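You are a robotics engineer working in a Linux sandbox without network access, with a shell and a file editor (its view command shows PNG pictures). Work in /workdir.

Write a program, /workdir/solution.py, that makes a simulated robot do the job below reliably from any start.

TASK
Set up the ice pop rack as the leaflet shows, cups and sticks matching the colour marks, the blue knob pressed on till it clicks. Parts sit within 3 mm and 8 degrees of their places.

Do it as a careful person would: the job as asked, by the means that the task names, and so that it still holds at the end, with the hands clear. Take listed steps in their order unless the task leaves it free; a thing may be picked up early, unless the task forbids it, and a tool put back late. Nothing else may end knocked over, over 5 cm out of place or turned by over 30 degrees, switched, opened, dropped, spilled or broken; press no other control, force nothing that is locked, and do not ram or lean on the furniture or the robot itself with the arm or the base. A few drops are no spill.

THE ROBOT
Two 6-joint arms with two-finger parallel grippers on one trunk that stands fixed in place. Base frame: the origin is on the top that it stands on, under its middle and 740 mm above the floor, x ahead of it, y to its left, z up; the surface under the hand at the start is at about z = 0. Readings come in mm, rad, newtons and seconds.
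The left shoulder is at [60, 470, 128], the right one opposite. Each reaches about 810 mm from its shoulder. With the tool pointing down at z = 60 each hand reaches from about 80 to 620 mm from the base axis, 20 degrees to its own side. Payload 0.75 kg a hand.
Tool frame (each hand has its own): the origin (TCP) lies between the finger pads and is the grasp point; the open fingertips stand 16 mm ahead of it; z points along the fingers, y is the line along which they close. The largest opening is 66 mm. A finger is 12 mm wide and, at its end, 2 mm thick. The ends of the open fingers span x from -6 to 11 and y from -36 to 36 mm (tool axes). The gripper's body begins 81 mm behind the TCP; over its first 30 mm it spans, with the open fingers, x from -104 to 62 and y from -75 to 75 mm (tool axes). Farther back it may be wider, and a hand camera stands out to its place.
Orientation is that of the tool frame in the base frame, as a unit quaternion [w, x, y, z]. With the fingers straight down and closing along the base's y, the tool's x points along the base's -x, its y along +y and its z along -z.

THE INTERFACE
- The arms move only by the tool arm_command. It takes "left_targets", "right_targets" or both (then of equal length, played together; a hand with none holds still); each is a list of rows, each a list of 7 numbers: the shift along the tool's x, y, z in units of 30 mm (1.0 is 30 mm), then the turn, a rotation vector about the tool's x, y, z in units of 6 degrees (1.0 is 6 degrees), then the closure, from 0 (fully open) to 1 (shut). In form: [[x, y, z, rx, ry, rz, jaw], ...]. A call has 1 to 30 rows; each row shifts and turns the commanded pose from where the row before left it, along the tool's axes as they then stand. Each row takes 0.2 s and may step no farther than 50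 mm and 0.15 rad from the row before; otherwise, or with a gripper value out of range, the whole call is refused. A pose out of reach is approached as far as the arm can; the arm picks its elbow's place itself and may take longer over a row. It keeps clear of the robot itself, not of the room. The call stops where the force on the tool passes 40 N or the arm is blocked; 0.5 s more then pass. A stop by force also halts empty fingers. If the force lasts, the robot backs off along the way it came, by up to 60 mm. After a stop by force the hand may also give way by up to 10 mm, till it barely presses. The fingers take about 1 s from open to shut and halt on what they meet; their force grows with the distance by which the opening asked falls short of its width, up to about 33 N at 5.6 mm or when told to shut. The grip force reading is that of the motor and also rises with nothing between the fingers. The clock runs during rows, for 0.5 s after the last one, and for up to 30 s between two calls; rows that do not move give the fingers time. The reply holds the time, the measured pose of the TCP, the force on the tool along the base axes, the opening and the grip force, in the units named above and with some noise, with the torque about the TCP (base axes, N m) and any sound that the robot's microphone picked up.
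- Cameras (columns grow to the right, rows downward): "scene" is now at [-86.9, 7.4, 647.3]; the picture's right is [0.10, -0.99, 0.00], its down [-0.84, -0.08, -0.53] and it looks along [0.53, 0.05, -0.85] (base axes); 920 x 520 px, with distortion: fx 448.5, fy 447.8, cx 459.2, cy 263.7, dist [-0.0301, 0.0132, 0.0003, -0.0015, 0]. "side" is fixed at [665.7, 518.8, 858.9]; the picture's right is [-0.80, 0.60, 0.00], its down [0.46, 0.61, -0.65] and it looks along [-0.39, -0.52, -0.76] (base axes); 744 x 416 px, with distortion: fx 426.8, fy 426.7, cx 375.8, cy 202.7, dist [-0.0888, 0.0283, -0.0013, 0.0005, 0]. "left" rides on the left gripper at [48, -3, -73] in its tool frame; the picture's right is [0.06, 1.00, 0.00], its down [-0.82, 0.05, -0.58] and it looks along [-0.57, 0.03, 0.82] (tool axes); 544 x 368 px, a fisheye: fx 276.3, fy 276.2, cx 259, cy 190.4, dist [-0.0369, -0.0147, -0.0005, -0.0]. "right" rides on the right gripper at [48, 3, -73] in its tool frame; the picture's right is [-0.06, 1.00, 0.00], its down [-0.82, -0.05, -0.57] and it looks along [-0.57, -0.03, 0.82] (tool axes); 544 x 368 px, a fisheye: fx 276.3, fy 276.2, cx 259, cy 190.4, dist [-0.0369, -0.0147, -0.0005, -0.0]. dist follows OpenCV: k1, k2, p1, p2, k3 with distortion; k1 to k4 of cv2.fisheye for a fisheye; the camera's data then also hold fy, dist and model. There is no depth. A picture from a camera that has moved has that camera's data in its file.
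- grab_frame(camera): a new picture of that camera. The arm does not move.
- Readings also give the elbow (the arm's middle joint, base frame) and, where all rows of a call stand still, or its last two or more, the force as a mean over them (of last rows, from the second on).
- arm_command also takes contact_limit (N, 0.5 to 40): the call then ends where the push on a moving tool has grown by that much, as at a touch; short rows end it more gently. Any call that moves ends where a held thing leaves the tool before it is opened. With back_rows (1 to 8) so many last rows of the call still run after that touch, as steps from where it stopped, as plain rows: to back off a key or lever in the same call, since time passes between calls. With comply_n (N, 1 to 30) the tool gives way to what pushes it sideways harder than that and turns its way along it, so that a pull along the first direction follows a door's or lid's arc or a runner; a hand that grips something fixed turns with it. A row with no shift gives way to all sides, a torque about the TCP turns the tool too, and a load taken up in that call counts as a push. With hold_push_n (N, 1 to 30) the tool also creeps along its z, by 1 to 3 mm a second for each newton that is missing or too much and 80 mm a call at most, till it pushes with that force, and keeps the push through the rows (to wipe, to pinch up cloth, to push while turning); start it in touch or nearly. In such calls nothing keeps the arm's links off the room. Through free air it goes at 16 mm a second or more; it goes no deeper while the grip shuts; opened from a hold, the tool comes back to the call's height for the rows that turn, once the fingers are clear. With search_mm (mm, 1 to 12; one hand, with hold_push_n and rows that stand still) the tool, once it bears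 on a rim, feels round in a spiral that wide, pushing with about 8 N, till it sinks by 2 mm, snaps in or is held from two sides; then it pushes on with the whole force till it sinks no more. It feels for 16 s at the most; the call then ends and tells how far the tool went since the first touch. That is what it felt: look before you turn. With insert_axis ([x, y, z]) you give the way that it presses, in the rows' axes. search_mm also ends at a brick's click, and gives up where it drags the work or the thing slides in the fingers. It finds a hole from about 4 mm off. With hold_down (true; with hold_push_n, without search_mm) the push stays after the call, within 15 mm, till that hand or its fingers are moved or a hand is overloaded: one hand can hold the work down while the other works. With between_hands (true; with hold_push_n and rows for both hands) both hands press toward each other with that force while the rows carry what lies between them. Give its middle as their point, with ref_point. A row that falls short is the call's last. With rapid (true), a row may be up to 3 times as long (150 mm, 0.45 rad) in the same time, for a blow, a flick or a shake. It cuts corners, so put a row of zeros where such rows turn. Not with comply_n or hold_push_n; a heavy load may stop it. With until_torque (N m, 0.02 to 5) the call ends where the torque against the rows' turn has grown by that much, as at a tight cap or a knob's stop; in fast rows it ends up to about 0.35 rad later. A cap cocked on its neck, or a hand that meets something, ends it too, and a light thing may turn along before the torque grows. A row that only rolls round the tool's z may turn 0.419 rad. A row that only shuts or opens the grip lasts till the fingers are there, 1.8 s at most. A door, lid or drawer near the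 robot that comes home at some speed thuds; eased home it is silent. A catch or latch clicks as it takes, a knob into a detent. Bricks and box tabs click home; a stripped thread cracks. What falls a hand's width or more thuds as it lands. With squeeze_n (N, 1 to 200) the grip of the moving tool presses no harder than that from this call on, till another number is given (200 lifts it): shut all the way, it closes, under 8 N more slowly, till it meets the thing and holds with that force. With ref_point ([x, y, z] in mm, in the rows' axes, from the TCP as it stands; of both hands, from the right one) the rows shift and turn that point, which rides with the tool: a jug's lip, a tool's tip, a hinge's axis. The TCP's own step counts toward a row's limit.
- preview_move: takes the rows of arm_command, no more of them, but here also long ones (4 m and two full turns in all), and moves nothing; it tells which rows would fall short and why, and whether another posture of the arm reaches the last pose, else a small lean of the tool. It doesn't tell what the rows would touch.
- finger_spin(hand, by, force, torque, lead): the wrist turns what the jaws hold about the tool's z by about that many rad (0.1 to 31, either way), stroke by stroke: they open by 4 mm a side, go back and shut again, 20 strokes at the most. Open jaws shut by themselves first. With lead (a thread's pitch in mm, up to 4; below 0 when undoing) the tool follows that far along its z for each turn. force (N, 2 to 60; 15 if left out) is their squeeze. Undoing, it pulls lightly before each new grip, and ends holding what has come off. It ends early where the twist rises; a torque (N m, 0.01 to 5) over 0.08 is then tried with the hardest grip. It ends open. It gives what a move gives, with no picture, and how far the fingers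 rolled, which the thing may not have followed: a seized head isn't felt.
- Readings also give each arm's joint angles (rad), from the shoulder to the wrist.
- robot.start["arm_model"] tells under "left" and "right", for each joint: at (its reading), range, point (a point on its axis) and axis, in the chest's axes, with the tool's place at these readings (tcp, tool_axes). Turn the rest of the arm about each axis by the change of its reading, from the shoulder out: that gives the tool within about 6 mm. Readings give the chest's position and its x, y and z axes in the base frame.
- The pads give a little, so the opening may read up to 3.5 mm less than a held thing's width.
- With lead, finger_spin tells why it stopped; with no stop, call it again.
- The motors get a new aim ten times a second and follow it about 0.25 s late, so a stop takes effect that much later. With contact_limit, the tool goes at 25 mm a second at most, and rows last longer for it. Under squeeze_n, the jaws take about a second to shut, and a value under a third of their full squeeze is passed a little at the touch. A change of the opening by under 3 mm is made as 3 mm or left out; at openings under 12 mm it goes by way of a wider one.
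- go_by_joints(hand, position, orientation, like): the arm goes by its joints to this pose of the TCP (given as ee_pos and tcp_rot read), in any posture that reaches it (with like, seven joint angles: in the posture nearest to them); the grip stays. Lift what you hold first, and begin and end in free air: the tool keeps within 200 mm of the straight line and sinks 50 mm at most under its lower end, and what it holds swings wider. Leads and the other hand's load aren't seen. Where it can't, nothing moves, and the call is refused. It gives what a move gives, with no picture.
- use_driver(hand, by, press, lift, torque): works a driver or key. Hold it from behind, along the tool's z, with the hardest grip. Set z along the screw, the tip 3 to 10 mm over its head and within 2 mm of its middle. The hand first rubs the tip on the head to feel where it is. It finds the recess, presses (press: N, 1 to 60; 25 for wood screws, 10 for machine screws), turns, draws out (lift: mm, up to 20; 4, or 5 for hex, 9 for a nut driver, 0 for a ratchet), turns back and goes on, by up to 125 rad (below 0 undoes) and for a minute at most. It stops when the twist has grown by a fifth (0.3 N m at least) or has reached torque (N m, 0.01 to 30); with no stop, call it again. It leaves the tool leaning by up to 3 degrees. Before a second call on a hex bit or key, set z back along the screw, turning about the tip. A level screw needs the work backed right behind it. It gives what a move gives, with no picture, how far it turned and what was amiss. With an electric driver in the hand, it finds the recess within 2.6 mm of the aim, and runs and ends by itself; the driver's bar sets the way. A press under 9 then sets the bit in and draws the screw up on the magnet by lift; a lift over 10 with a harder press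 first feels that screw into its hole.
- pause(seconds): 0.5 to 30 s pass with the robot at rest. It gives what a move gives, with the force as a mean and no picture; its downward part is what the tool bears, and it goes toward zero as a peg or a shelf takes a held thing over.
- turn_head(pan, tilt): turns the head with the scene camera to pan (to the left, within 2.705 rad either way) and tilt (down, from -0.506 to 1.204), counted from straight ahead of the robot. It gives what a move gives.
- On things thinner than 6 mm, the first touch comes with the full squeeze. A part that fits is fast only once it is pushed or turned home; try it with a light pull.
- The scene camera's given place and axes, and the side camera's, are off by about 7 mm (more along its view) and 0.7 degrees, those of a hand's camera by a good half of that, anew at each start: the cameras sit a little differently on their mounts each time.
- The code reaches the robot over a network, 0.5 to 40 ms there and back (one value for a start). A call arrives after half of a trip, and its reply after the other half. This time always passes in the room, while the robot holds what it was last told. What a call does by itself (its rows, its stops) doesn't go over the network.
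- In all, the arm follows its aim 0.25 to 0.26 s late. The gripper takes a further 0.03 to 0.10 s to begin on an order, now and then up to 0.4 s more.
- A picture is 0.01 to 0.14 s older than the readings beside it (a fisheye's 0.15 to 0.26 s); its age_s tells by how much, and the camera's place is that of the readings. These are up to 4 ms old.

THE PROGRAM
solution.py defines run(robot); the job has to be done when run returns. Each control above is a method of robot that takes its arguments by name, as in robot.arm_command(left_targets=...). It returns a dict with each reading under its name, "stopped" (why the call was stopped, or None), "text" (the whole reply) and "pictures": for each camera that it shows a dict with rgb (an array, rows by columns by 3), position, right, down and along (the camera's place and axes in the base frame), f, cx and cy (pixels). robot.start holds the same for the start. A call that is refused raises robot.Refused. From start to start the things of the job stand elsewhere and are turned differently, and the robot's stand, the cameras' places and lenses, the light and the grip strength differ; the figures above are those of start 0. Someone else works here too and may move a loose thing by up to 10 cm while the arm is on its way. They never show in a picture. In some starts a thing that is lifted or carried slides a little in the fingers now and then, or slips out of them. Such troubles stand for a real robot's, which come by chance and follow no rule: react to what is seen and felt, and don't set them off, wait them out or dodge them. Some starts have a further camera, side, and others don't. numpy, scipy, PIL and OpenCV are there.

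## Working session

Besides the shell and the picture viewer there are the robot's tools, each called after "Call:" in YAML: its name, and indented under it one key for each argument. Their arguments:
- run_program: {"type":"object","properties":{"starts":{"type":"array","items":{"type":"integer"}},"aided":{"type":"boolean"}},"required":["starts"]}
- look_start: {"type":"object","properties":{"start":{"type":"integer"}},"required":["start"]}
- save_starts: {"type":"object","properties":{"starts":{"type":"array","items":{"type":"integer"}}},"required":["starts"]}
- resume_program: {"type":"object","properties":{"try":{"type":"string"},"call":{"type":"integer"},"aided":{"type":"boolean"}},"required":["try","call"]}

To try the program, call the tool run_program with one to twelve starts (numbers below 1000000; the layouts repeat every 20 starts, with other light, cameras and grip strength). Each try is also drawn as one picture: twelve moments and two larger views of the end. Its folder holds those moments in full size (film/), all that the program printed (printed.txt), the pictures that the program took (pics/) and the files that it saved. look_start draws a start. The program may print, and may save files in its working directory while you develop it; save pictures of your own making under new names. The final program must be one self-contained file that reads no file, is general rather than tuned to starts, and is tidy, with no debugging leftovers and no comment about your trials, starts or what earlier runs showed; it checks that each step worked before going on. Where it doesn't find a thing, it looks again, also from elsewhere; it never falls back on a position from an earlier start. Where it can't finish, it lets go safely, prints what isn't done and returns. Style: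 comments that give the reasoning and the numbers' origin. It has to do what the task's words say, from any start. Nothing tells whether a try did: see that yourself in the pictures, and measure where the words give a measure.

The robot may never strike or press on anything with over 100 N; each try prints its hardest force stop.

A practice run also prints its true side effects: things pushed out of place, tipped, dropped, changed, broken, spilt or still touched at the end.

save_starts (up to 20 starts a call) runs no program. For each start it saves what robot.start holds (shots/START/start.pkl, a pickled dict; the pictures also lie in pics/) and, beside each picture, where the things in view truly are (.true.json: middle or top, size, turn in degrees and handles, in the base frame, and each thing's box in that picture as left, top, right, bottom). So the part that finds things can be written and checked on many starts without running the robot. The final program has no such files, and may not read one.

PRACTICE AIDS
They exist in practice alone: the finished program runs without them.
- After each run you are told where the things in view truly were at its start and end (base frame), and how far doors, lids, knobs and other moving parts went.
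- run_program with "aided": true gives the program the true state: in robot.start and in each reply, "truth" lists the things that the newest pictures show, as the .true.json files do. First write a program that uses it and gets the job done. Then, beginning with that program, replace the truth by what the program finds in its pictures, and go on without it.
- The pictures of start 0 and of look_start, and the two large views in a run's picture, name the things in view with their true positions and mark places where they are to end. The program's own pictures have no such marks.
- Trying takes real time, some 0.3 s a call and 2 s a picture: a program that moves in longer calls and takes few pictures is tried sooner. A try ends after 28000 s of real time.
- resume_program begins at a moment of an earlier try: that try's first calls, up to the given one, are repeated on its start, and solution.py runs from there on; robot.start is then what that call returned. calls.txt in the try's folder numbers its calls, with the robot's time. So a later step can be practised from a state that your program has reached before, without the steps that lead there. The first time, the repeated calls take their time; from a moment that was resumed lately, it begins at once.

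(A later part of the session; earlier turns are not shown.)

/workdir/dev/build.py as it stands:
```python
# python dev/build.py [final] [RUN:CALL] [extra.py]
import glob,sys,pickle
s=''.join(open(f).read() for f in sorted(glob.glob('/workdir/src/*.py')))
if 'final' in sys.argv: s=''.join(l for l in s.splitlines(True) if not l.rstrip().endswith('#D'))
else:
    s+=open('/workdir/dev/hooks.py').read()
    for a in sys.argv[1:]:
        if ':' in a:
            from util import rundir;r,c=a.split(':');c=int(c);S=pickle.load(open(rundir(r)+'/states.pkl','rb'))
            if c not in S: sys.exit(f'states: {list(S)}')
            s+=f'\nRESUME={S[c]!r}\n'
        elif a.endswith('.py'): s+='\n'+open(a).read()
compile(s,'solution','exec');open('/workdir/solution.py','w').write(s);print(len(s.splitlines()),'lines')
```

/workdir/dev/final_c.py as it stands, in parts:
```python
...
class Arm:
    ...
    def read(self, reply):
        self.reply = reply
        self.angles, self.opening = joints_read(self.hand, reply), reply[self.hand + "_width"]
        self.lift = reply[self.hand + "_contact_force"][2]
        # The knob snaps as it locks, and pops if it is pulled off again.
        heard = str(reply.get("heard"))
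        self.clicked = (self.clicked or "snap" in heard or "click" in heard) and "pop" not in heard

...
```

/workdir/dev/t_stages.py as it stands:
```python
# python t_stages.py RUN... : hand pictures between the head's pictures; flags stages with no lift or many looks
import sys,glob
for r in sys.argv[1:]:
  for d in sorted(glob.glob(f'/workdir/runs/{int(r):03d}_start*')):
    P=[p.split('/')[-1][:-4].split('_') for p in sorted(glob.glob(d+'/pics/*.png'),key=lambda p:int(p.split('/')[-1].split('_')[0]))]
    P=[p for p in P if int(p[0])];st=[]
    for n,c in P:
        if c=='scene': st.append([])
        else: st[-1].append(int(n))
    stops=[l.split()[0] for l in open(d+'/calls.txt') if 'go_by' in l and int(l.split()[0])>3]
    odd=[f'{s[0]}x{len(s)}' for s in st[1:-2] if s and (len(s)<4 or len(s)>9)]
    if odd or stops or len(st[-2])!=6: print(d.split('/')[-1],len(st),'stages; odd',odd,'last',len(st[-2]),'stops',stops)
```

View /tmp/a.png

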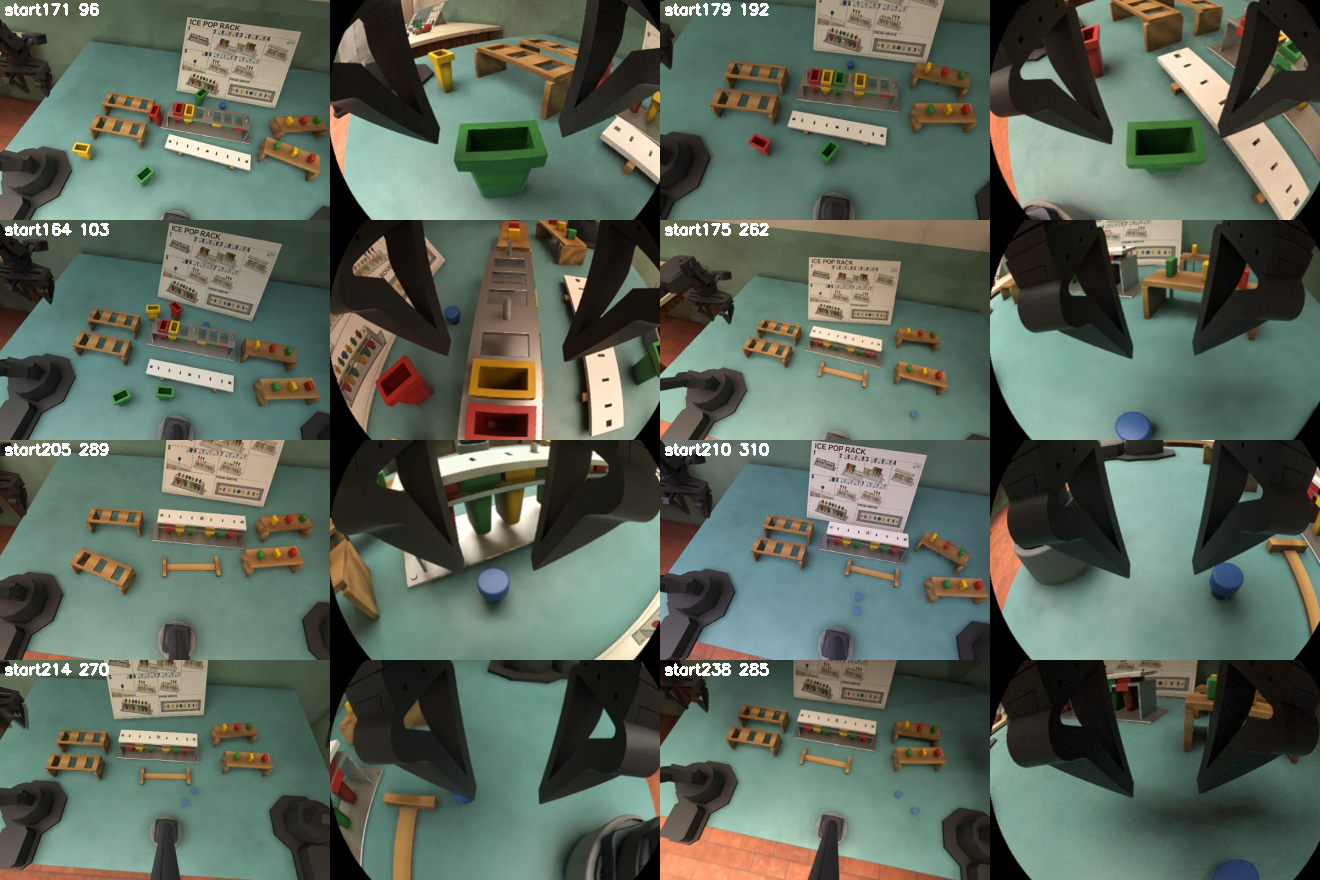

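```bash
cd /workdir; python dev/build.py final; awk 'length>120' solution.py; grep -n 'note(\|#D\|show(\|show_world\|self\.route\|self\.last\|dev_\|open(\|truth' solution.py; cp solution.py dev/final_d.py; diff dev/final_c.py solution.py | grep -c '^[<>]'; python - <<'E'
import ast,re,collections
s=open('/workdir/solution.py').read();t=ast.parse(s)
names=[n.name for n in ast.walk(t) if isinstance(n,(ast.FunctionDef,ast.ClassDef))]+[x.id for n in t.body if isinstance(n,ast.Assign) for x in n.targets if isinstance(x,ast.Name)]+[(a.asname or a.name) for n in t.body if isinstance(n,(ast.Import,ast.ImportFrom)) for a in n.names]
print('unused:',[n for n in names if len(re.findall(r'\b'+n+r'\b',s))<2])
E
```

```text
2230 lines
42
unused: ['__str__']
```

Call:
run_program:
  starts: [243,252,253,254,255,256,257,258,259,244,247,251]

```text
start 243: the program ran to its end; ended at 849 s after 575 calls; force stops 0; side effects: none; picture: runs/046_start243/film.png
truly, at the start (base frame, mm): red ice pop cup middle [195.0, 329.0, 37.0], turned 173.0 degrees; red ice pop stick middle [253.0, -317.0, 48.0], turned -111.0 degrees; yellow ice pop cup middle [153.0, 166.0, 37.0], turned -55.0 degrees; yellow ice pop stick middle [548.0, -204.0, 48.0], turned -105.0 degrees; green ice pop cup middle [485.0, 44.0, 37.0], turned -133.0 degrees; green ice pop stick middle [290.0, -220.0, 48.0], turned -111.0 degrees; yellow ice pop cup middle [454.0, 241.0, 13.0], turned 36.0 degrees; yellow ice pop stick middle [272.0, -269.0, 48.0], turned -111.0 degrees; green ice pop cup middle [475.0, 361.0, 37.0], turned 72.0 degrees; green ice pop stick middle [521.0, -304.0, 48.0], turned -105.0 degrees; red ice pop cup middle [52.0, 151.0, 37.0], turned -28.0 degrees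; red ice pop stick middle [534.0, -254.0, 48.0], turned -105.0 degrees; stick guide middle [274.0, 15.0, 18.0], turned -89.0 degrees; lock knob middle [417.0, -162.0, 13.0], turned -159.0 degrees; stick rest middle [272.0, -269.0, 31.0], turned -111.0 degrees; wooden rest middle [274.0, 15.0, 7.0], turned -89.0 degrees
truly, at the end (base frame, mm): red ice pop cup middle [380.0, 158.0, 49.0], turned 89.0 degrees; red ice pop stick middle [381.0, -59.0, 80.0], turned -90.0 degrees; yellow ice pop cup middle [379.0, 18.0, 49.0], turned -90.0 degrees; yellow ice pop stick middle [381.0, 121.0, 80.0], turned -90.0 degrees; green ice pop cup middle [381.0, -20.0, 49.0], turned -90.0 degrees; green ice pop stick middle [381.0, 82.0, 80.0], turned -89.0 degrees; yellow ice pop cup middle [380.0, 120.0, 49.0], turned 90.0 degrees; yellow ice pop stick middle [382.0, 19.0, 80.0], turned -90.0 degrees; green ice pop cup middle [381.0, 82.0, 49.0], turned -91.0 degrees; green ice pop stick middle [381.0, -20.0, 80.0], turned -90.0 degrees; red ice pop cup middle [380.0, -59.0, 49.0], turned -90.0 degrees; red ice pop stick middle [380.0, 158.0, 80.0], turned -92.0 degrees; stick guide middle [381.0, 50.0, 90.0], turned -90.0 degrees; lock knob middle [380.0, 50.0, 108.0], turned -135.0 degrees; cup rest middle [270.0, 355.0, 33.0], turned -90.0 degrees; cup rest middle [385.0, 355.0, 33.0], turned -90.0 degrees
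The rack is set up.

start 252: the program ran to its end; ended at 732 s after 518 calls; force stops 0; side effects: none; picture: runs/046_start252/film.png
truly, at the start (base frame, mm): red ice pop cup middle [370.0, 289.0, 41.0], turned -90.0 degrees; red ice pop stick middle [273.0, -406.0, 48.0], turned -96.0 degrees; yellow ice pop cup middle [65.0, 259.0, 37.0], turned 11.0 degrees; yellow ice pop stick middle [530.0, -284.0, 48.0], turned -118.0 degrees; green ice pop cup middle [479.0, 245.0, 37.0], turned -22.0 degrees; green ice pop stick middle [285.0, -303.0, 48.0], turned -96.0 degrees; yellow ice pop cup middle [480.0, 60.0, 37.0], turned 140.0 degrees; yellow ice pop stick middle [279.0, -354.0, 48.0], turned -96.0 degrees; green ice pop cup middle [251.0, 114.0, 37.0], turned -168.0 degrees; green ice pop stick middle [481.0, -376.0, 48.0], turned -118.0 degrees; red ice pop cup middle [181.0, 144.0, 37.0], turned 126.0 degrees; red ice pop stick middle [505.0, -330.0, 48.0], turned -118.0 degrees; stick guide middle [275.0, -94.0, 18.0], turned -93.0 degrees; lock knob middle [103.0, -193.0, 13.0], turned 73.0 degrees; stick rest middle [279.0, -354.0, 31.0], turned -96.0 degrees; cup rest middle [270.0, 255.0, 33.0], turned -90.0 degrees
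truly, at the end (base frame, mm): red ice pop cup middle [380.0, 58.0, 49.0], turned -90.0 degrees; red ice pop stick middle [379.0, -158.0, 80.0], turned -89.0 degrees; yellow ice pop cup middle [381.0, 19.0, 49.0], turned 90.0 degrees; yellow ice pop stick middle [380.0, 19.0, 80.0], turned -89.0 degrees; green ice pop cup middle [380.0, -17.0, 49.0], turned -90.0 degrees; green ice pop stick middle [380.0, -18.0, 80.0], turned -90.0 degrees; yellow ice pop cup middle [381.0, -82.0, 49.0], turned 91.0 degrees; yellow ice pop stick middle [380.0, -83.0, 80.0], turned -91.0 degrees; green ice pop cup middle [381.0, -120.0, 49.0], turned -90.0 degrees; green ice pop stick middle [379.0, -121.0, 80.0], turned -90.0 degrees; red ice pop cup middle [380.0, -158.0, 49.0], turned 90.0 degrees; red ice pop stick middle [380.0, 57.0, 80.0], turned -90.0 degrees; stick guide middle [379.0, -51.0, 90.0], turned -90.0 degrees; lock knob middle [380.0, -50.0, 108.0], turned 50.0 degrees; stick rest middle [279.0, -354.0, 31.0], turned -96.0 degrees; cup rest middle [270.0, 255.0, 33.0], turned -90.0 degrees
The rack is set up.

start 253: the program ran to its end; ended at 765 s after 551 calls; force stops 0; side effects: none; picture: runs/046_start253/film.png
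truly, at the start (base frame, mm): red ice pop cup middle [460.0, -166.0, 37.0], turned 76.0 degrees; red ice pop stick middle [246.0, -496.0, 48.0], turned -113.0 degrees; yellow ice pop cup middle [287.0, 185.0, 41.0], turned -95.0 degrees; yellow ice pop stick middle [468.0, -432.0, 48.0], turned -94.0 degrees; green ice pop cup middle [132.0, 87.0, 37.0], turned -82.0 degrees; green ice pop stick middle [287.0, -401.0, 48.0], turned -113.0 degrees; yellow ice pop cup middle [137.0, 250.0, 37.0], turned 120.0 degrees; yellow ice pop stick middle [266.0, -448.0, 48.0], turned -113.0 degrees; green ice pop cup middle [81.0, -69.0, 37.0], turned 99.0 degrees; green ice pop stick middle [460.0, -536.0, 48.0], turned -94.0 degrees; red ice pop cup middle [482.0, 27.0, 37.0], turned -142.0 degrees; red ice pop stick middle [464.0, -484.0, 48.0], turned -94.0 degrees; stick guide middle [278.0, -169.0, 18.0], turned -93.0 degrees; lock knob middle [196.0, -227.0, 13.0], turned -176.0 degrees; stick rest middle [266.0, -448.0, 31.0], turned -113.0 degrees; wooden rest middle [278.0, -169.0, 7.0], turned -93.0 degrees
truly, at the end (base frame, mm): red ice pop cup middle [380.0, -258.0, 49.0], turned 89.0 degrees; red ice pop stick middle [379.0, -259.0, 80.0], turned -90.0 degrees; yellow ice pop cup middle [380.0, -183.0, 49.0], turned -90.0 degrees; yellow ice pop stick middle [381.0, -80.0, 80.0], turned -88.0 degrees; green ice pop cup middle [380.0, -119.0, 49.0], turned -90.0 degrees; green ice pop stick middle [380.0, -118.0, 80.0], turned -90.0 degrees; yellow ice pop cup middle [380.0, -80.0, 49.0], turned 90.0 degrees; yellow ice pop stick middle [379.0, -182.0, 80.0], turned -93.0 degrees; green ice pop cup middle [381.0, -220.0, 49.0], turned 90.0 degrees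; green ice pop stick middle [379.0, -221.0, 80.0], turned 90.0 degrees; red ice pop cup middle [379.0, -41.0, 49.0], turned -90.0 degrees; red ice pop stick middle [380.0, -43.0, 80.0], turned -92.0 degrees; stick guide middle [380.0, -151.0, 90.0], turned -90.0 degrees; lock knob middle [380.0, -150.0, 108.0], turned 159.0 degrees; stick rest middle [266.0, -448.0, 31.0], turned -113.0 degrees; stick rest middle [464.0, -483.0, 31.0], turned -94.0 degrees
The rack is set up.

start 254: the program ran to its end; ended at 856 s after 617 calls; force stops 0; side effects: none; picture: runs/046_start254/film.png
truly, at the start (base frame, mm): red ice pop cup middle [446.0, 42.0, 37.0], turned -46.0 degrees; red ice pop stick middle [277.0, -347.0, 48.0], turned -90.0 degrees; yellow ice pop cup middle [485.0, 421.0, 37.0], turned 11.0 degrees; yellow ice pop stick middle [410.0, -211.0, 48.0], turned -80.0 degrees; green ice pop cup middle [421.0, 247.0, 37.0], turned -13.0 degrees; green ice pop stick middle [277.0, -243.0, 48.0], turned -90.0 degrees; yellow ice pop cup middle [408.0, 544.0, 37.0], turned 175.0 degrees; yellow ice pop stick middle [277.0, -295.0, 48.0], turned -90.0 degrees; green ice pop cup middle [91.0, 83.0, 37.0], turned -2.0 degrees; green ice pop stick middle [428.0, -314.0, 48.0], turned -80.0 degrees; red ice pop cup middle [8.0, 277.0, 37.0], turned -49.0 degrees; red ice pop stick middle [419.0, -263.0, 48.0], turned -80.0 degrees; stick guide middle [214.0, 15.0, 18.0], turned -87.0 degrees; lock knob middle [110.0, -60.0, 13.0], turned 59.0 degrees; cup rest middle [335.0, 355.0, 33.0], turned -90.0 degrees; stick rest middle [419.0, -263.0, 31.0], turned -80.0 degrees
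truly, at the end (base frame, mm): red ice pop cup middle [331.0, -59.0, 49.0], turned -90.0 degrees; red ice pop stick middle [330.0, -59.0, 80.0], turned -90.0 degrees; yellow ice pop cup middle [330.0, 18.0, 49.0], turned -91.0 degrees; yellow ice pop stick middle [330.0, 120.0, 80.0], turned -90.0 degrees; green ice pop cup middle [331.0, 82.0, 49.0], turned -91.0 degrees; green ice pop stick middle [331.0, 81.0, 80.0], turned -90.0 degrees; yellow ice pop cup middle [330.0, 120.0, 49.0], turned 90.0 degrees; yellow ice pop stick middle [330.0, 17.0, 80.0], turned -90.0 degrees; green ice pop cup middle [330.0, -20.0, 49.0], turned -89.0 degrees; green ice pop stick middle [330.0, -22.0, 80.0], turned -90.0 degrees; red ice pop cup middle [331.0, 158.0, 49.0], turned -90.0 degrees; red ice pop stick middle [330.0, 158.0, 80.0], turned -90.0 degrees; stick guide middle [330.0, 49.0, 90.0], turned -90.0 degrees; lock knob middle [330.0, 50.0, 108.0], turned 81.0 degrees; cup rest middle [220.0, 355.0, 33.0], turned -90.0 degrees; cup rest middle [335.0, 355.0, 33.0], turned -90.0 degrees
The rack is set up.

start 255: the program ran to its end; ended at 816 s after 574 calls; force stops 0; side effects: none; picture: runs/046_start255/film.png
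truly, at the start (base frame, mm): red ice pop cup middle [464.0, 271.0, 37.0], turned 169.0 degrees; red ice pop stick middle [311.0, -310.0, 48.0], turned -91.0 degrees; yellow ice pop cup middle [74.0, 309.0, 37.0], turned -21.0 degrees; yellow ice pop stick middle [501.0, -209.0, 48.0], turned -84.0 degrees; green ice pop cup middle [128.0, 91.0, 37.0], turned 85.0 degrees; green ice pop stick middle [313.0, -206.0, 48.0], turned -91.0 degrees; yellow ice pop cup middle [103.0, 161.0, 37.0], turned 39.0 degrees; yellow ice pop stick middle [312.0, -258.0, 48.0], turned -91.0 degrees; green ice pop cup middle [472.0, 198.0, 37.0], turned 59.0 degrees; green ice pop stick middle [512.0, -313.0, 48.0], turned -84.0 degrees; red ice pop cup middle [142.0, 256.0, 37.0], turned -96.0 degrees; red ice pop stick middle [506.0, -261.0, 48.0], turned -84.0 degrees; stick guide middle [266.0, 31.0, 18.0], turned -89.0 degrees; lock knob middle [172.0, -238.0, 13.0], turned 107.0 degrees; stick rest middle [312.0, -258.0, 31.0], turned -91.0 degrees; wooden rest middle [266.0, 31.0, 7.0], turned -89.0 degrees
truly, at the end (base frame, mm): red ice pop cup middle [380.0, 158.0, 49.0], turned 91.0 degrees; red ice pop stick middle [381.0, -59.0, 80.0], turned -90.0 degrees; yellow ice pop cup middle [381.0, 121.0, 49.0], turned -90.0 degrees; yellow ice pop stick middle [380.0, 120.0, 80.0], turned -90.0 degrees; green ice pop cup middle [381.0, -20.0, 49.0], turned 90.0 degrees; green ice pop stick middle [380.0, 81.0, 80.0], turned -90.0 degrees; yellow ice pop cup middle [379.0, 19.0, 49.0], turned 89.0 degrees; yellow ice pop stick middle [380.0, 17.0, 80.0], turned -90.0 degrees; green ice pop cup middle [381.0, 82.0, 49.0], turned 90.0 degrees; green ice pop stick middle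 [382.0, -20.0, 80.0], turned -90.0 degrees; red ice pop cup middle [379.0, -58.0, 49.0], turned -90.0 degrees; red ice pop stick middle [381.0, 158.0, 80.0], turned -91.0 degrees; stick guide middle [381.0, 49.0, 90.0], turned -90.0 degrees; lock knob middle [380.0, 50.0, 108.0], turned 64.0 degrees; cup rest middle [270.0, 355.0, 33.0], turned -90.0 degrees; cup rest middle [385.0, 355.0, 33.0], turned -90.0 degrees
The rack is set up.

start 256: the program ran to its end; ended at 808 s after 558 calls; force stops 0; side effects: none; picture: runs/046_start256/film.png
truly, at the start (base frame, mm): red ice pop cup middle [483.0, 229.0, 37.0], turned -80.0 degrees; red ice pop stick middle [227.0, -319.0, 48.0], turned -91.0 degrees; yellow ice pop cup middle [166.0, 257.0, 37.0], turned 28.0 degrees; yellow ice pop stick middle [540.0, -176.0, 48.0], turned -87.0 degrees; green ice pop cup middle [465.0, -77.0, 37.0], turned -169.0 degrees; green ice pop stick middle [229.0, -215.0, 48.0], turned -91.0 degrees; yellow ice pop cup middle [489.0, 329.0, 37.0], turned -2.0 degrees; yellow ice pop stick middle [228.0, -267.0, 48.0], turned -91.0 degrees; green ice pop cup middle [469.0, 481.0, 37.0], turned 113.0 degrees; green ice pop stick middle [546.0, -280.0, 48.0], turned -87.0 degrees; red ice pop cup middle [154.0, 161.0, 37.0], turned -116.0 degrees; red ice pop stick middle [543.0, -228.0, 48.0], turned -87.0 degrees; stick guide middle [255.0, 50.0, 18.0], turned -90.0 degrees; lock knob middle [320.0, -32.0, 13.0], turned 8.0 degrees; wooden rest middle [255.0, 50.0, 7.0], turned -90.0 degrees; stick rest middle [228.0, -267.0, 31.0], turned -91.0 degrees
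truly, at the end (base frame, mm): red ice pop cup middle [380.0, 158.0, 49.0], turned -90.0 degrees; red ice pop stick middle [382.0, -59.0, 80.0], turned -91.0 degrees; yellow ice pop cup middle [380.0, 19.0, 49.0], turned 90.0 degrees; yellow ice pop stick middle [381.0, 119.0, 80.0], turned -91.0 degrees; green ice pop cup middle [380.0, -20.0, 49.0], turned -90.0 degrees; green ice pop stick middle [380.0, 81.0, 80.0], turned -90.0 degrees; yellow ice pop cup middle [380.0, 120.0, 49.0], turned -90.0 degrees; yellow ice pop stick middle [380.0, 16.0, 80.0], turned -91.0 degrees; green ice pop cup middle [381.0, 82.0, 49.0], turned 89.0 degrees; green ice pop stick middle [380.0, -21.0, 80.0], turned -90.0 degrees; red ice pop cup middle [381.0, -58.0, 49.0], turned -90.0 degrees; red ice pop stick middle [380.0, 158.0, 80.0], turned -88.0 degrees; stick guide middle [381.0, 49.0, 90.0], turned -90.0 degrees; lock knob middle [380.0, 50.0, 108.0], turned -36.0 degrees; cup rest middle [270.0, 355.0, 33.0], turned -90.0 degrees; cup rest middle [385.0, 355.0, 33.0], turned -90.0 degrees
The rack is set up.

start 257: the program ran to its end; ended at 804 s after 574 calls; force stops 0; side effects: none; picture: runs/046_start257/film.png
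truly, at the start (base frame, mm): red ice pop cup middle [411.0, 294.0, 37.0], turned 11.0 degrees; red ice pop stick middle [233.0, -321.0, 48.0], turned -79.0 degrees; yellow ice pop cup middle [408.0, 478.0, 37.0], turned 151.0 degrees; yellow ice pop stick middle [365.0, -237.0, 48.0], turned -97.0 degrees; green ice pop cup middle [426.0, -73.0, 37.0], turned -102.0 degrees; green ice pop stick middle [213.0, -219.0, 48.0], turned -79.0 degrees; yellow ice pop cup middle [92.0, 102.0, 37.0], turned -141.0 degrees; yellow ice pop stick middle [223.0, -270.0, 48.0], turned -79.0 degrees; green ice pop cup middle [448.0, 373.0, 37.0], turned 122.0 degrees; green ice pop stick middle [352.0, -340.0, 48.0], turned -97.0 degrees; red ice pop cup middle [92.0, 233.0, 37.0], turned -69.0 degrees; red ice pop stick middle [359.0, -289.0, 48.0], turned -97.0 degrees; stick guide middle [217.0, -4.0, 18.0], turned -84.0 degrees; lock knob middle [133.0, -92.0, 13.0], turned 12.0 degrees; stick rest middle [223.0, -270.0, 31.0], turned -79.0 degrees; stick rest middle [359.0, -289.0, 31.0], turned -97.0 degrees
truly, at the end (base frame, mm): red ice pop cup middle [330.0, 109.0, 49.0], turned -91.0 degrees; red ice pop stick middle [330.0, -110.0, 80.0], turned -89.0 degrees; yellow ice pop cup middle [330.0, 70.0, 49.0], turned 90.0 degrees; yellow ice pop stick middle [329.0, 69.0, 80.0], turned -91.0 degrees; green ice pop cup middle [330.0, -70.0, 49.0], turned -91.0 degrees; green ice pop stick middle [329.0, 30.0, 80.0], turned -90.0 degrees; yellow ice pop cup middle [330.0, -32.0, 49.0], turned -90.0 degrees; yellow ice pop stick middle [329.0, -32.0, 80.0], turned -89.0 degrees; green ice pop cup middle [330.0, 33.0, 49.0], turned 90.0 degrees; green ice pop stick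 middle [330.0, -72.0, 80.0], turned -90.0 degrees; red ice pop cup middle [330.0, -107.0, 49.0], turned -90.0 degrees; red ice pop stick middle [329.0, 106.0, 80.0], turned -90.0 degrees; stick guide middle [329.0, -1.0, 90.0], turned -90.0 degrees; lock knob middle [330.0, 0.0, 108.0], turned -5.0 degrees; cup rest middle [220.0, 305.0, 33.0], turned -90.0 degrees; cup rest middle [335.0, 305.0, 33.0], turned -90.0 degrees
The rack is set up.

start 258: the program ran to its end; ended at 830 s after 592 calls; force stops 0; side effects: none; picture: runs/046_start258/film.png
truly, at the start (base frame, mm): red ice pop cup middle [479.0, 366.0, 37.0], turned -19.0 degrees; red ice pop stick middle [326.0, -325.0, 48.0], turned -78.0 degrees; yellow ice pop cup middle [127.0, 155.0, 37.0], turned -27.0 degrees; yellow ice pop stick middle [429.0, -214.0, 48.0], turned -89.0 degrees; green ice pop cup middle [261.0, 509.0, 37.0], turned 83.0 degrees; green ice pop stick middle [305.0, -223.0, 48.0], turned -78.0 degrees; yellow ice pop cup middle [506.0, 138.0, 37.0], turned 108.0 degrees; yellow ice pop stick middle [315.0, -274.0, 48.0], turned -78.0 degrees; green ice pop cup middle [149.0, 281.0, 37.0], turned 172.0 degrees; green ice pop stick middle [430.0, -318.0, 48.0], turned -89.0 degrees; red ice pop cup middle [413.0, 234.0, 38.0], turned 96.0 degrees; red ice pop stick middle [429.0, -266.0, 48.0], turned -89.0 degrees; stick guide middle [251.0, 67.0, 18.0], turned -91.0 degrees; lock knob middle [165.0, -213.0, 13.0], turned -177.0 degrees; stick rest middle [315.0, -274.0, 31.0], turned -78.0 degrees; stick rest middle [429.0, -266.0, 31.0], turned -89.0 degrees
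truly, at the end (base frame, mm): red ice pop cup middle [380.0, 159.0, 49.0], turned -90.0 degrees; red ice pop stick middle [379.0, -59.0, 80.0], turned -90.0 degrees; yellow ice pop cup middle [380.0, 120.0, 49.0], turned -90.0 degrees; yellow ice pop stick middle [381.0, 119.0, 80.0], turned -90.0 degrees; green ice pop cup middle [380.0, 82.0, 49.0], turned -90.0 degrees; green ice pop stick middle [380.0, 81.0, 80.0], turned -89.0 degrees; yellow ice pop cup middle [381.0, 18.0, 49.0], turned 89.0 degrees; yellow ice pop stick middle [379.0, 17.0, 80.0], turned -91.0 degrees; green ice pop cup middle [381.0, -19.0, 49.0], turned 90.0 degrees; green ice pop stick middle [379.0, -21.0, 80.0], turned -90.0 degrees; red ice pop cup middle [380.0, -58.0, 49.0], turned -89.0 degrees; red ice pop stick middle [380.0, 158.0, 80.0], turned -90.0 degrees; stick guide middle [380.0, 49.0, 90.0], turned -90.0 degrees; lock knob middle [380.0, 50.0, 108.0], turned -132.0 degrees; cup rest middle [270.0, 355.0, 33.0], turned -90.0 degrees; cup rest middle [385.0, 356.0, 33.0], turned -90.0 degrees
The rack is set up.

start 259: the program ran to its end; ended at 813 s after 554 calls; force stops 0; side effects: none; picture: runs/046_start259/film.png
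truly, at the start (base frame, mm): red ice pop cup middle [493.0, 225.0, 37.0], turned -144.0 degrees; red ice pop stick middle [325.0, -341.0, 48.0], turned -81.0 degrees; yellow ice pop cup middle [123.0, 13.0, 37.0], turned -12.0 degrees; yellow ice pop stick middle [473.0, -246.0, 48.0], turned -98.0 degrees; green ice pop cup middle [450.0, 116.0, 37.0], turned -110.0 degrees; green ice pop stick middle [309.0, -238.0, 48.0], turned -81.0 degrees; yellow ice pop cup middle [191.0, 301.0, 37.0], turned -5.0 degrees; yellow ice pop stick middle [317.0, -290.0, 48.0], turned -81.0 degrees; green ice pop cup middle [230.0, 466.0, 37.0], turned 34.0 degrees; green ice pop stick middle [458.0, -349.0, 48.0], turned -98.0 degrees; red ice pop cup middle [143.0, 218.0, 37.0], turned -18.0 degrees; red ice pop stick middle [465.0, -297.0, 48.0], turned -98.0 degrees; stick guide middle [244.0, 20.0, 18.0], turned -94.0 degrees; lock knob middle [503.0, 3.0, 13.0], turned -123.0 degrees; stick rest middle [317.0, -290.0, 31.0], turned -81.0 degrees; wooden rest middle [244.0, 20.0, 7.0], turned -94.0 degrees
truly, at the end (base frame, mm): red ice pop cup middle [380.0, 109.0, 49.0], turned 90.0 degrees; red ice pop stick middle [381.0, -109.0, 80.0], turned -90.0 degrees; yellow ice pop cup middle [380.0, -31.0, 49.0], turned -90.0 degrees; yellow ice pop stick middle [381.0, 70.0, 80.0], turned -90.0 degrees; green ice pop cup middle [380.0, -71.0, 49.0], turned -90.0 degrees; green ice pop stick middle [380.0, 32.0, 80.0], turned -91.0 degrees; yellow ice pop cup middle [381.0, 69.0, 49.0], turned -90.0 degrees; yellow ice pop stick middle [382.0, -33.0, 80.0], turned -90.0 degrees; green ice pop cup middle [381.0, 31.0, 49.0], turned -90.0 degrees; green ice pop stick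 middle [382.0, -70.0, 80.0], turned -90.0 degrees; red ice pop cup middle [381.0, -109.0, 49.0], turned 90.0 degrees; red ice pop stick middle [381.0, 108.0, 80.0], turned -90.0 degrees; stick guide middle [381.0, 0.0, 90.0], turned -90.0 degrees; lock knob middle [380.0, 0.0, 108.0], turned -145.0 degrees; cup rest middle [270.0, 305.0, 33.0], turned -90.0 degrees; stick rest middle [319.0, -289.0, 31.0], turned -81.0 degrees
The rack is set up.

start 244: the program ran to its end; ended at 704 s after 486 calls; force stops 0; side effects: none; picture: runs/046_start244/film.png
truly, at the start (base frame, mm): red ice pop cup middle [438.0, 83.0, 37.0], turned -40.0 degrees; red ice pop stick middle [209.0, -369.0, 48.0], turned -76.0 degrees; yellow ice pop cup middle [225.0, 492.0, 37.0], turned -168.0 degrees; yellow ice pop stick middle [323.0, -219.0, 48.0], turned -91.0 degrees; green ice pop cup middle [101.0, 53.0, 37.0], turned -172.0 degrees; green ice pop stick middle [184.0, -268.0, 48.0], turned -76.0 degrees; yellow ice pop cup middle [410.0, 169.0, 37.0], turned -167.0 degrees; yellow ice pop stick middle [197.0, -319.0, 48.0], turned -76.0 degrees; green ice pop cup middle [59.0, 176.0, 37.0], turned 38.0 degrees; green ice pop stick middle [322.0, -323.0, 48.0], turned -91.0 degrees; red ice pop cup middle [264.0, 177.0, 37.0], turned -54.0 degrees; red ice pop stick middle [322.0, -271.0, 48.0], turned -91.0 degrees; stick guide middle [191.0, -13.0, 18.0], turned -90.0 degrees; lock knob middle [415.0, -46.0, 13.0], turned -124.0 degrees; stick rest middle [322.0, -271.0, 31.0], turned -91.0 degrees; stick rest middle [197.0, -319.0, 31.0], turned -76.0 degrees
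truly, at the end (base frame, mm): red ice pop cup middle [329.0, -109.0, 49.0], turned -90.0 degrees; red ice pop stick middle [331.0, -110.0, 80.0], turned -91.0 degrees; yellow ice pop cup middle [330.0, 70.0, 49.0], turned 90.0 degrees; yellow ice pop stick middle [330.0, 69.0, 80.0], turned -90.0 degrees; green ice pop cup middle [331.0, -71.0, 49.0], turned -90.0 degrees; green ice pop stick middle [330.0, 31.0, 80.0], turned -91.0 degrees; yellow ice pop cup middle [330.0, -32.0, 49.0], turned 91.0 degrees; yellow ice pop stick middle [331.0, -34.0, 80.0], turned -90.0 degrees; green ice pop cup middle [331.0, 33.0, 49.0], turned 90.0 degrees; green ice pop stick middle [330.0, -72.0, 80.0], turned -90.0 degrees; red ice pop cup middle [330.0, 108.0, 49.0], turned -90.0 degrees; red ice pop stick middle [329.0, 107.0, 80.0], turned -89.0 degrees; stick guide middle [330.0, -1.0, 90.0], turned -90.0 degrees; lock knob middle [330.0, 0.0, 108.0], turned 167.0 degrees; stick rest middle [195.0, -319.0, 31.0], turned -76.0 degrees; cup rest middle [220.0, 305.0, 33.0], turned -90.0 degrees
The rack is set up.

start 247: the program ran to its end; ended at 731 s after 515 calls; force stops 0; side effects: none; picture: runs/046_start247/film.png
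truly, at the start (base frame, mm): red ice pop cup middle [268.0, 420.0, 37.0], turned 27.0 degrees; red ice pop stick middle [248.0, -483.0, 48.0], turned -103.0 degrees; yellow ice pop cup middle [129.0, 157.0, 37.0], turned -132.0 degrees; yellow ice pop stick middle [429.0, -284.0, 48.0], turned -102.0 degrees; green ice pop cup middle [447.0, -51.0, 37.0], turned 151.0 degrees; green ice pop stick middle [271.0, -382.0, 48.0], turned -103.0 degrees; yellow ice pop cup middle [486.0, 200.0, 37.0], turned 19.0 degrees; yellow ice pop stick middle [259.0, -433.0, 48.0], turned -103.0 degrees; green ice pop cup middle [341.0, 364.0, 37.0], turned 23.0 degrees; green ice pop stick middle [407.0, -386.0, 48.0], turned -102.0 degrees; red ice pop cup middle [430.0, -183.0, 37.0], turned 134.0 degrees; red ice pop stick middle [418.0, -335.0, 48.0], turned -102.0 degrees; stick guide middle [195.0, -58.0, 18.0], turned -77.0 degrees; lock knob middle [70.0, -216.0, 13.0], turned 18.0 degrees; cup rest middle [335.0, 205.0, 33.0], turned -90.0 degrees; cup rest middle [220.0, 205.0, 33.0], turned -90.0 degrees
truly, at the end (base frame, mm): red ice pop cup middle [331.0, 8.0, 49.0], turned -90.0 degrees; red ice pop stick middle [330.0, -210.0, 80.0], turned -89.0 degrees; yellow ice pop cup middle [330.0, -133.0, 49.0], turned -90.0 degrees; yellow ice pop stick middle [330.0, -31.0, 80.0], turned -90.0 degrees; green ice pop cup middle [330.0, -170.0, 49.0], turned -91.0 degrees; green ice pop stick middle [330.0, -70.0, 80.0], turned -89.0 degrees; yellow ice pop cup middle [330.0, -30.0, 49.0], turned -90.0 degrees; yellow ice pop stick middle [329.0, -132.0, 80.0], turned -90.0 degrees; green ice pop cup middle [331.0, -68.0, 49.0], turned -91.0 degrees; green ice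 pop stick middle [329.0, -171.0, 80.0], turned -90.0 degrees; red ice pop cup middle [331.0, -208.0, 49.0], turned -90.0 degrees; red ice pop stick middle [329.0, 7.0, 80.0], turned -90.0 degrees; stick guide middle [330.0, -101.0, 90.0], turned -90.0 degrees; lock knob middle [330.0, -100.0, 108.0], turned -27.0 degrees; stick rest middle [259.0, -433.0, 31.0], turned -103.0 degrees; stick rest middle [418.0, -335.0, 31.0], turned -102.0 degrees
The rack is set up.

start 251: the program ran to its end; ended at 797 s after 552 calls; force stops 0; side effects: none; picture: runs/046_start251/film.png
truly, at the start (base frame, mm): red ice pop cup middle [361.0, 136.0, 38.0], turned -92.0 degrees; red ice pop stick middle [277.0, -380.0, 48.0], turned -103.0 degrees; yellow ice pop cup middle [346.0, 454.0, 37.0], turned -71.0 degrees; yellow ice pop stick middle [413.0, -334.0, 48.0], turned -75.0 degrees; green ice pop cup middle [485.0, -15.0, 37.0], turned -123.0 degrees; green ice pop stick middle [301.0, -279.0, 48.0], turned -103.0 degrees; yellow ice pop cup middle [160.0, 338.0, 37.0], turned -178.0 degrees; yellow ice pop stick middle [289.0, -330.0, 48.0], turned -103.0 degrees; green ice pop cup middle [121.0, 116.0, 37.0], turned 56.0 degrees; green ice pop stick middle [440.0, -435.0, 48.0], turned -75.0 degrees; red ice pop cup middle [471.0, 140.0, 37.0], turned 165.0 degrees; red ice pop stick middle [426.0, -385.0, 48.0], turned -75.0 degrees; stick guide middle [263.0, -65.0, 18.0], turned -95.0 degrees; lock knob middle [488.0, -110.0, 13.0], turned -147.0 degrees; wooden rest middle [263.0, -65.0, 7.0], turned -95.0 degrees; stick rest middle [289.0, -330.0, 31.0], turned -103.0 degrees
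truly, at the end (base frame, mm): red ice pop cup middle [380.0, -159.0, 49.0], turned -90.0 degrees; red ice pop stick middle [379.0, 58.0, 80.0], turned -91.0 degrees; yellow ice pop cup middle [381.0, 19.0, 49.0], turned -90.0 degrees; yellow ice pop stick middle [380.0, -83.0, 80.0], turned -90.0 degrees; green ice pop cup middle [380.0, -120.0, 49.0], turned -91.0 degrees; green ice pop stick middle [379.0, -18.0, 80.0], turned -91.0 degrees; yellow ice pop cup middle [381.0, -81.0, 49.0], turned -90.0 degrees; yellow ice pop stick middle [379.0, 19.0, 80.0], turned -91.0 degrees; green ice pop cup middle [381.0, -18.0, 49.0], turned 90.0 degrees; green ice pop stick middle [379.0, -120.0, 80.0], turned 91.0 degrees; red ice pop cup middle [380.0, 58.0, 49.0], turned 90.0 degrees; red ice pop stick middle [379.0, -159.0, 80.0], turned 90.0 degrees; stick guide middle [379.0, -51.0, 90.0], turned -90.0 degrees; lock knob middle [380.0, -50.0, 108.0], turned 144.0 degrees; stick rest middle [290.0, -330.0, 31.0], turned -103.0 degrees; stick rest middle [424.0, -385.0, 31.0], turned -75.0 degrees
The rack is set up.
```

```bash
cd /workdir && cmp solution.py dev/final_d.py && echo same && dev/py t_stages.py 46 2>&1 | tail -60
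```

```text
same
046_start243 19 stages; odd ['64x3'] last 6 stops []
046_start251 17 stages; odd ['218x3'] last 6 stops []
046_start252 17 stages; odd ['276x1', '390x10'] last 6 stops []
046_start253 17 stages; odd ['136x3'] last 6 stops []
046_start254 19 stages; odd ['415x2'] last 6 stops []
046_start257 18 stages; odd ['279x2', '443x10'] last 6 stops []
046_start259 18 stages; odd ['168x3'] last 6 stops []
```

```bash
cd /workdir; cat dev/t_stages.py; ls -d */046* 2>/dev/null | head -20; ls | head -30
```

```text
# python t_stages.py RUN... : hand pictures between the head's pictures; flags stages with no lift or many looks
import sys,glob
for r in sys.argv[1:]:
  for d in sorted(glob.glob(f'/workdir/runs/{int(r):03d}_start*')):
    P=[p.split('/')[-1][:-4].split('_') for p in sorted(glob.glob(d+'/pics/*.png'),key=lambda p:int(p.split('/')[-1].split('_')[0]))]
    P=[p for p in P if int(p[0])];st=[]
    for n,c in P:
        if c=='scene': st.append([])
        else: st[-1].append(int(n))
    stops=[l.split()[0] for l in open(d+'/calls.txt') if 'go_by' in l and int(l.split()[0])>3]
    odd=[f'{s[0]}x{len(s)}' for s in st[1:-2] if s and (len(s)<4 or len(s)>9)]
    if odd or stops or len(st[-2])!=6: print(d.split('/')[-1],len(st),'stages; odd',odd,'last',len(st[-2]),'stops',stops)
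runs/046_start243
runs/046_start244
runs/046_start247
runs/046_start251
runs/046_start252
runs/046_start253
runs/046_start254
runs/046_start255
runs/046_start256
runs/046_start257
runs/046_start258
runs/046_start259
data
dev
pics
runs
shots
solution.py
src
start0
```

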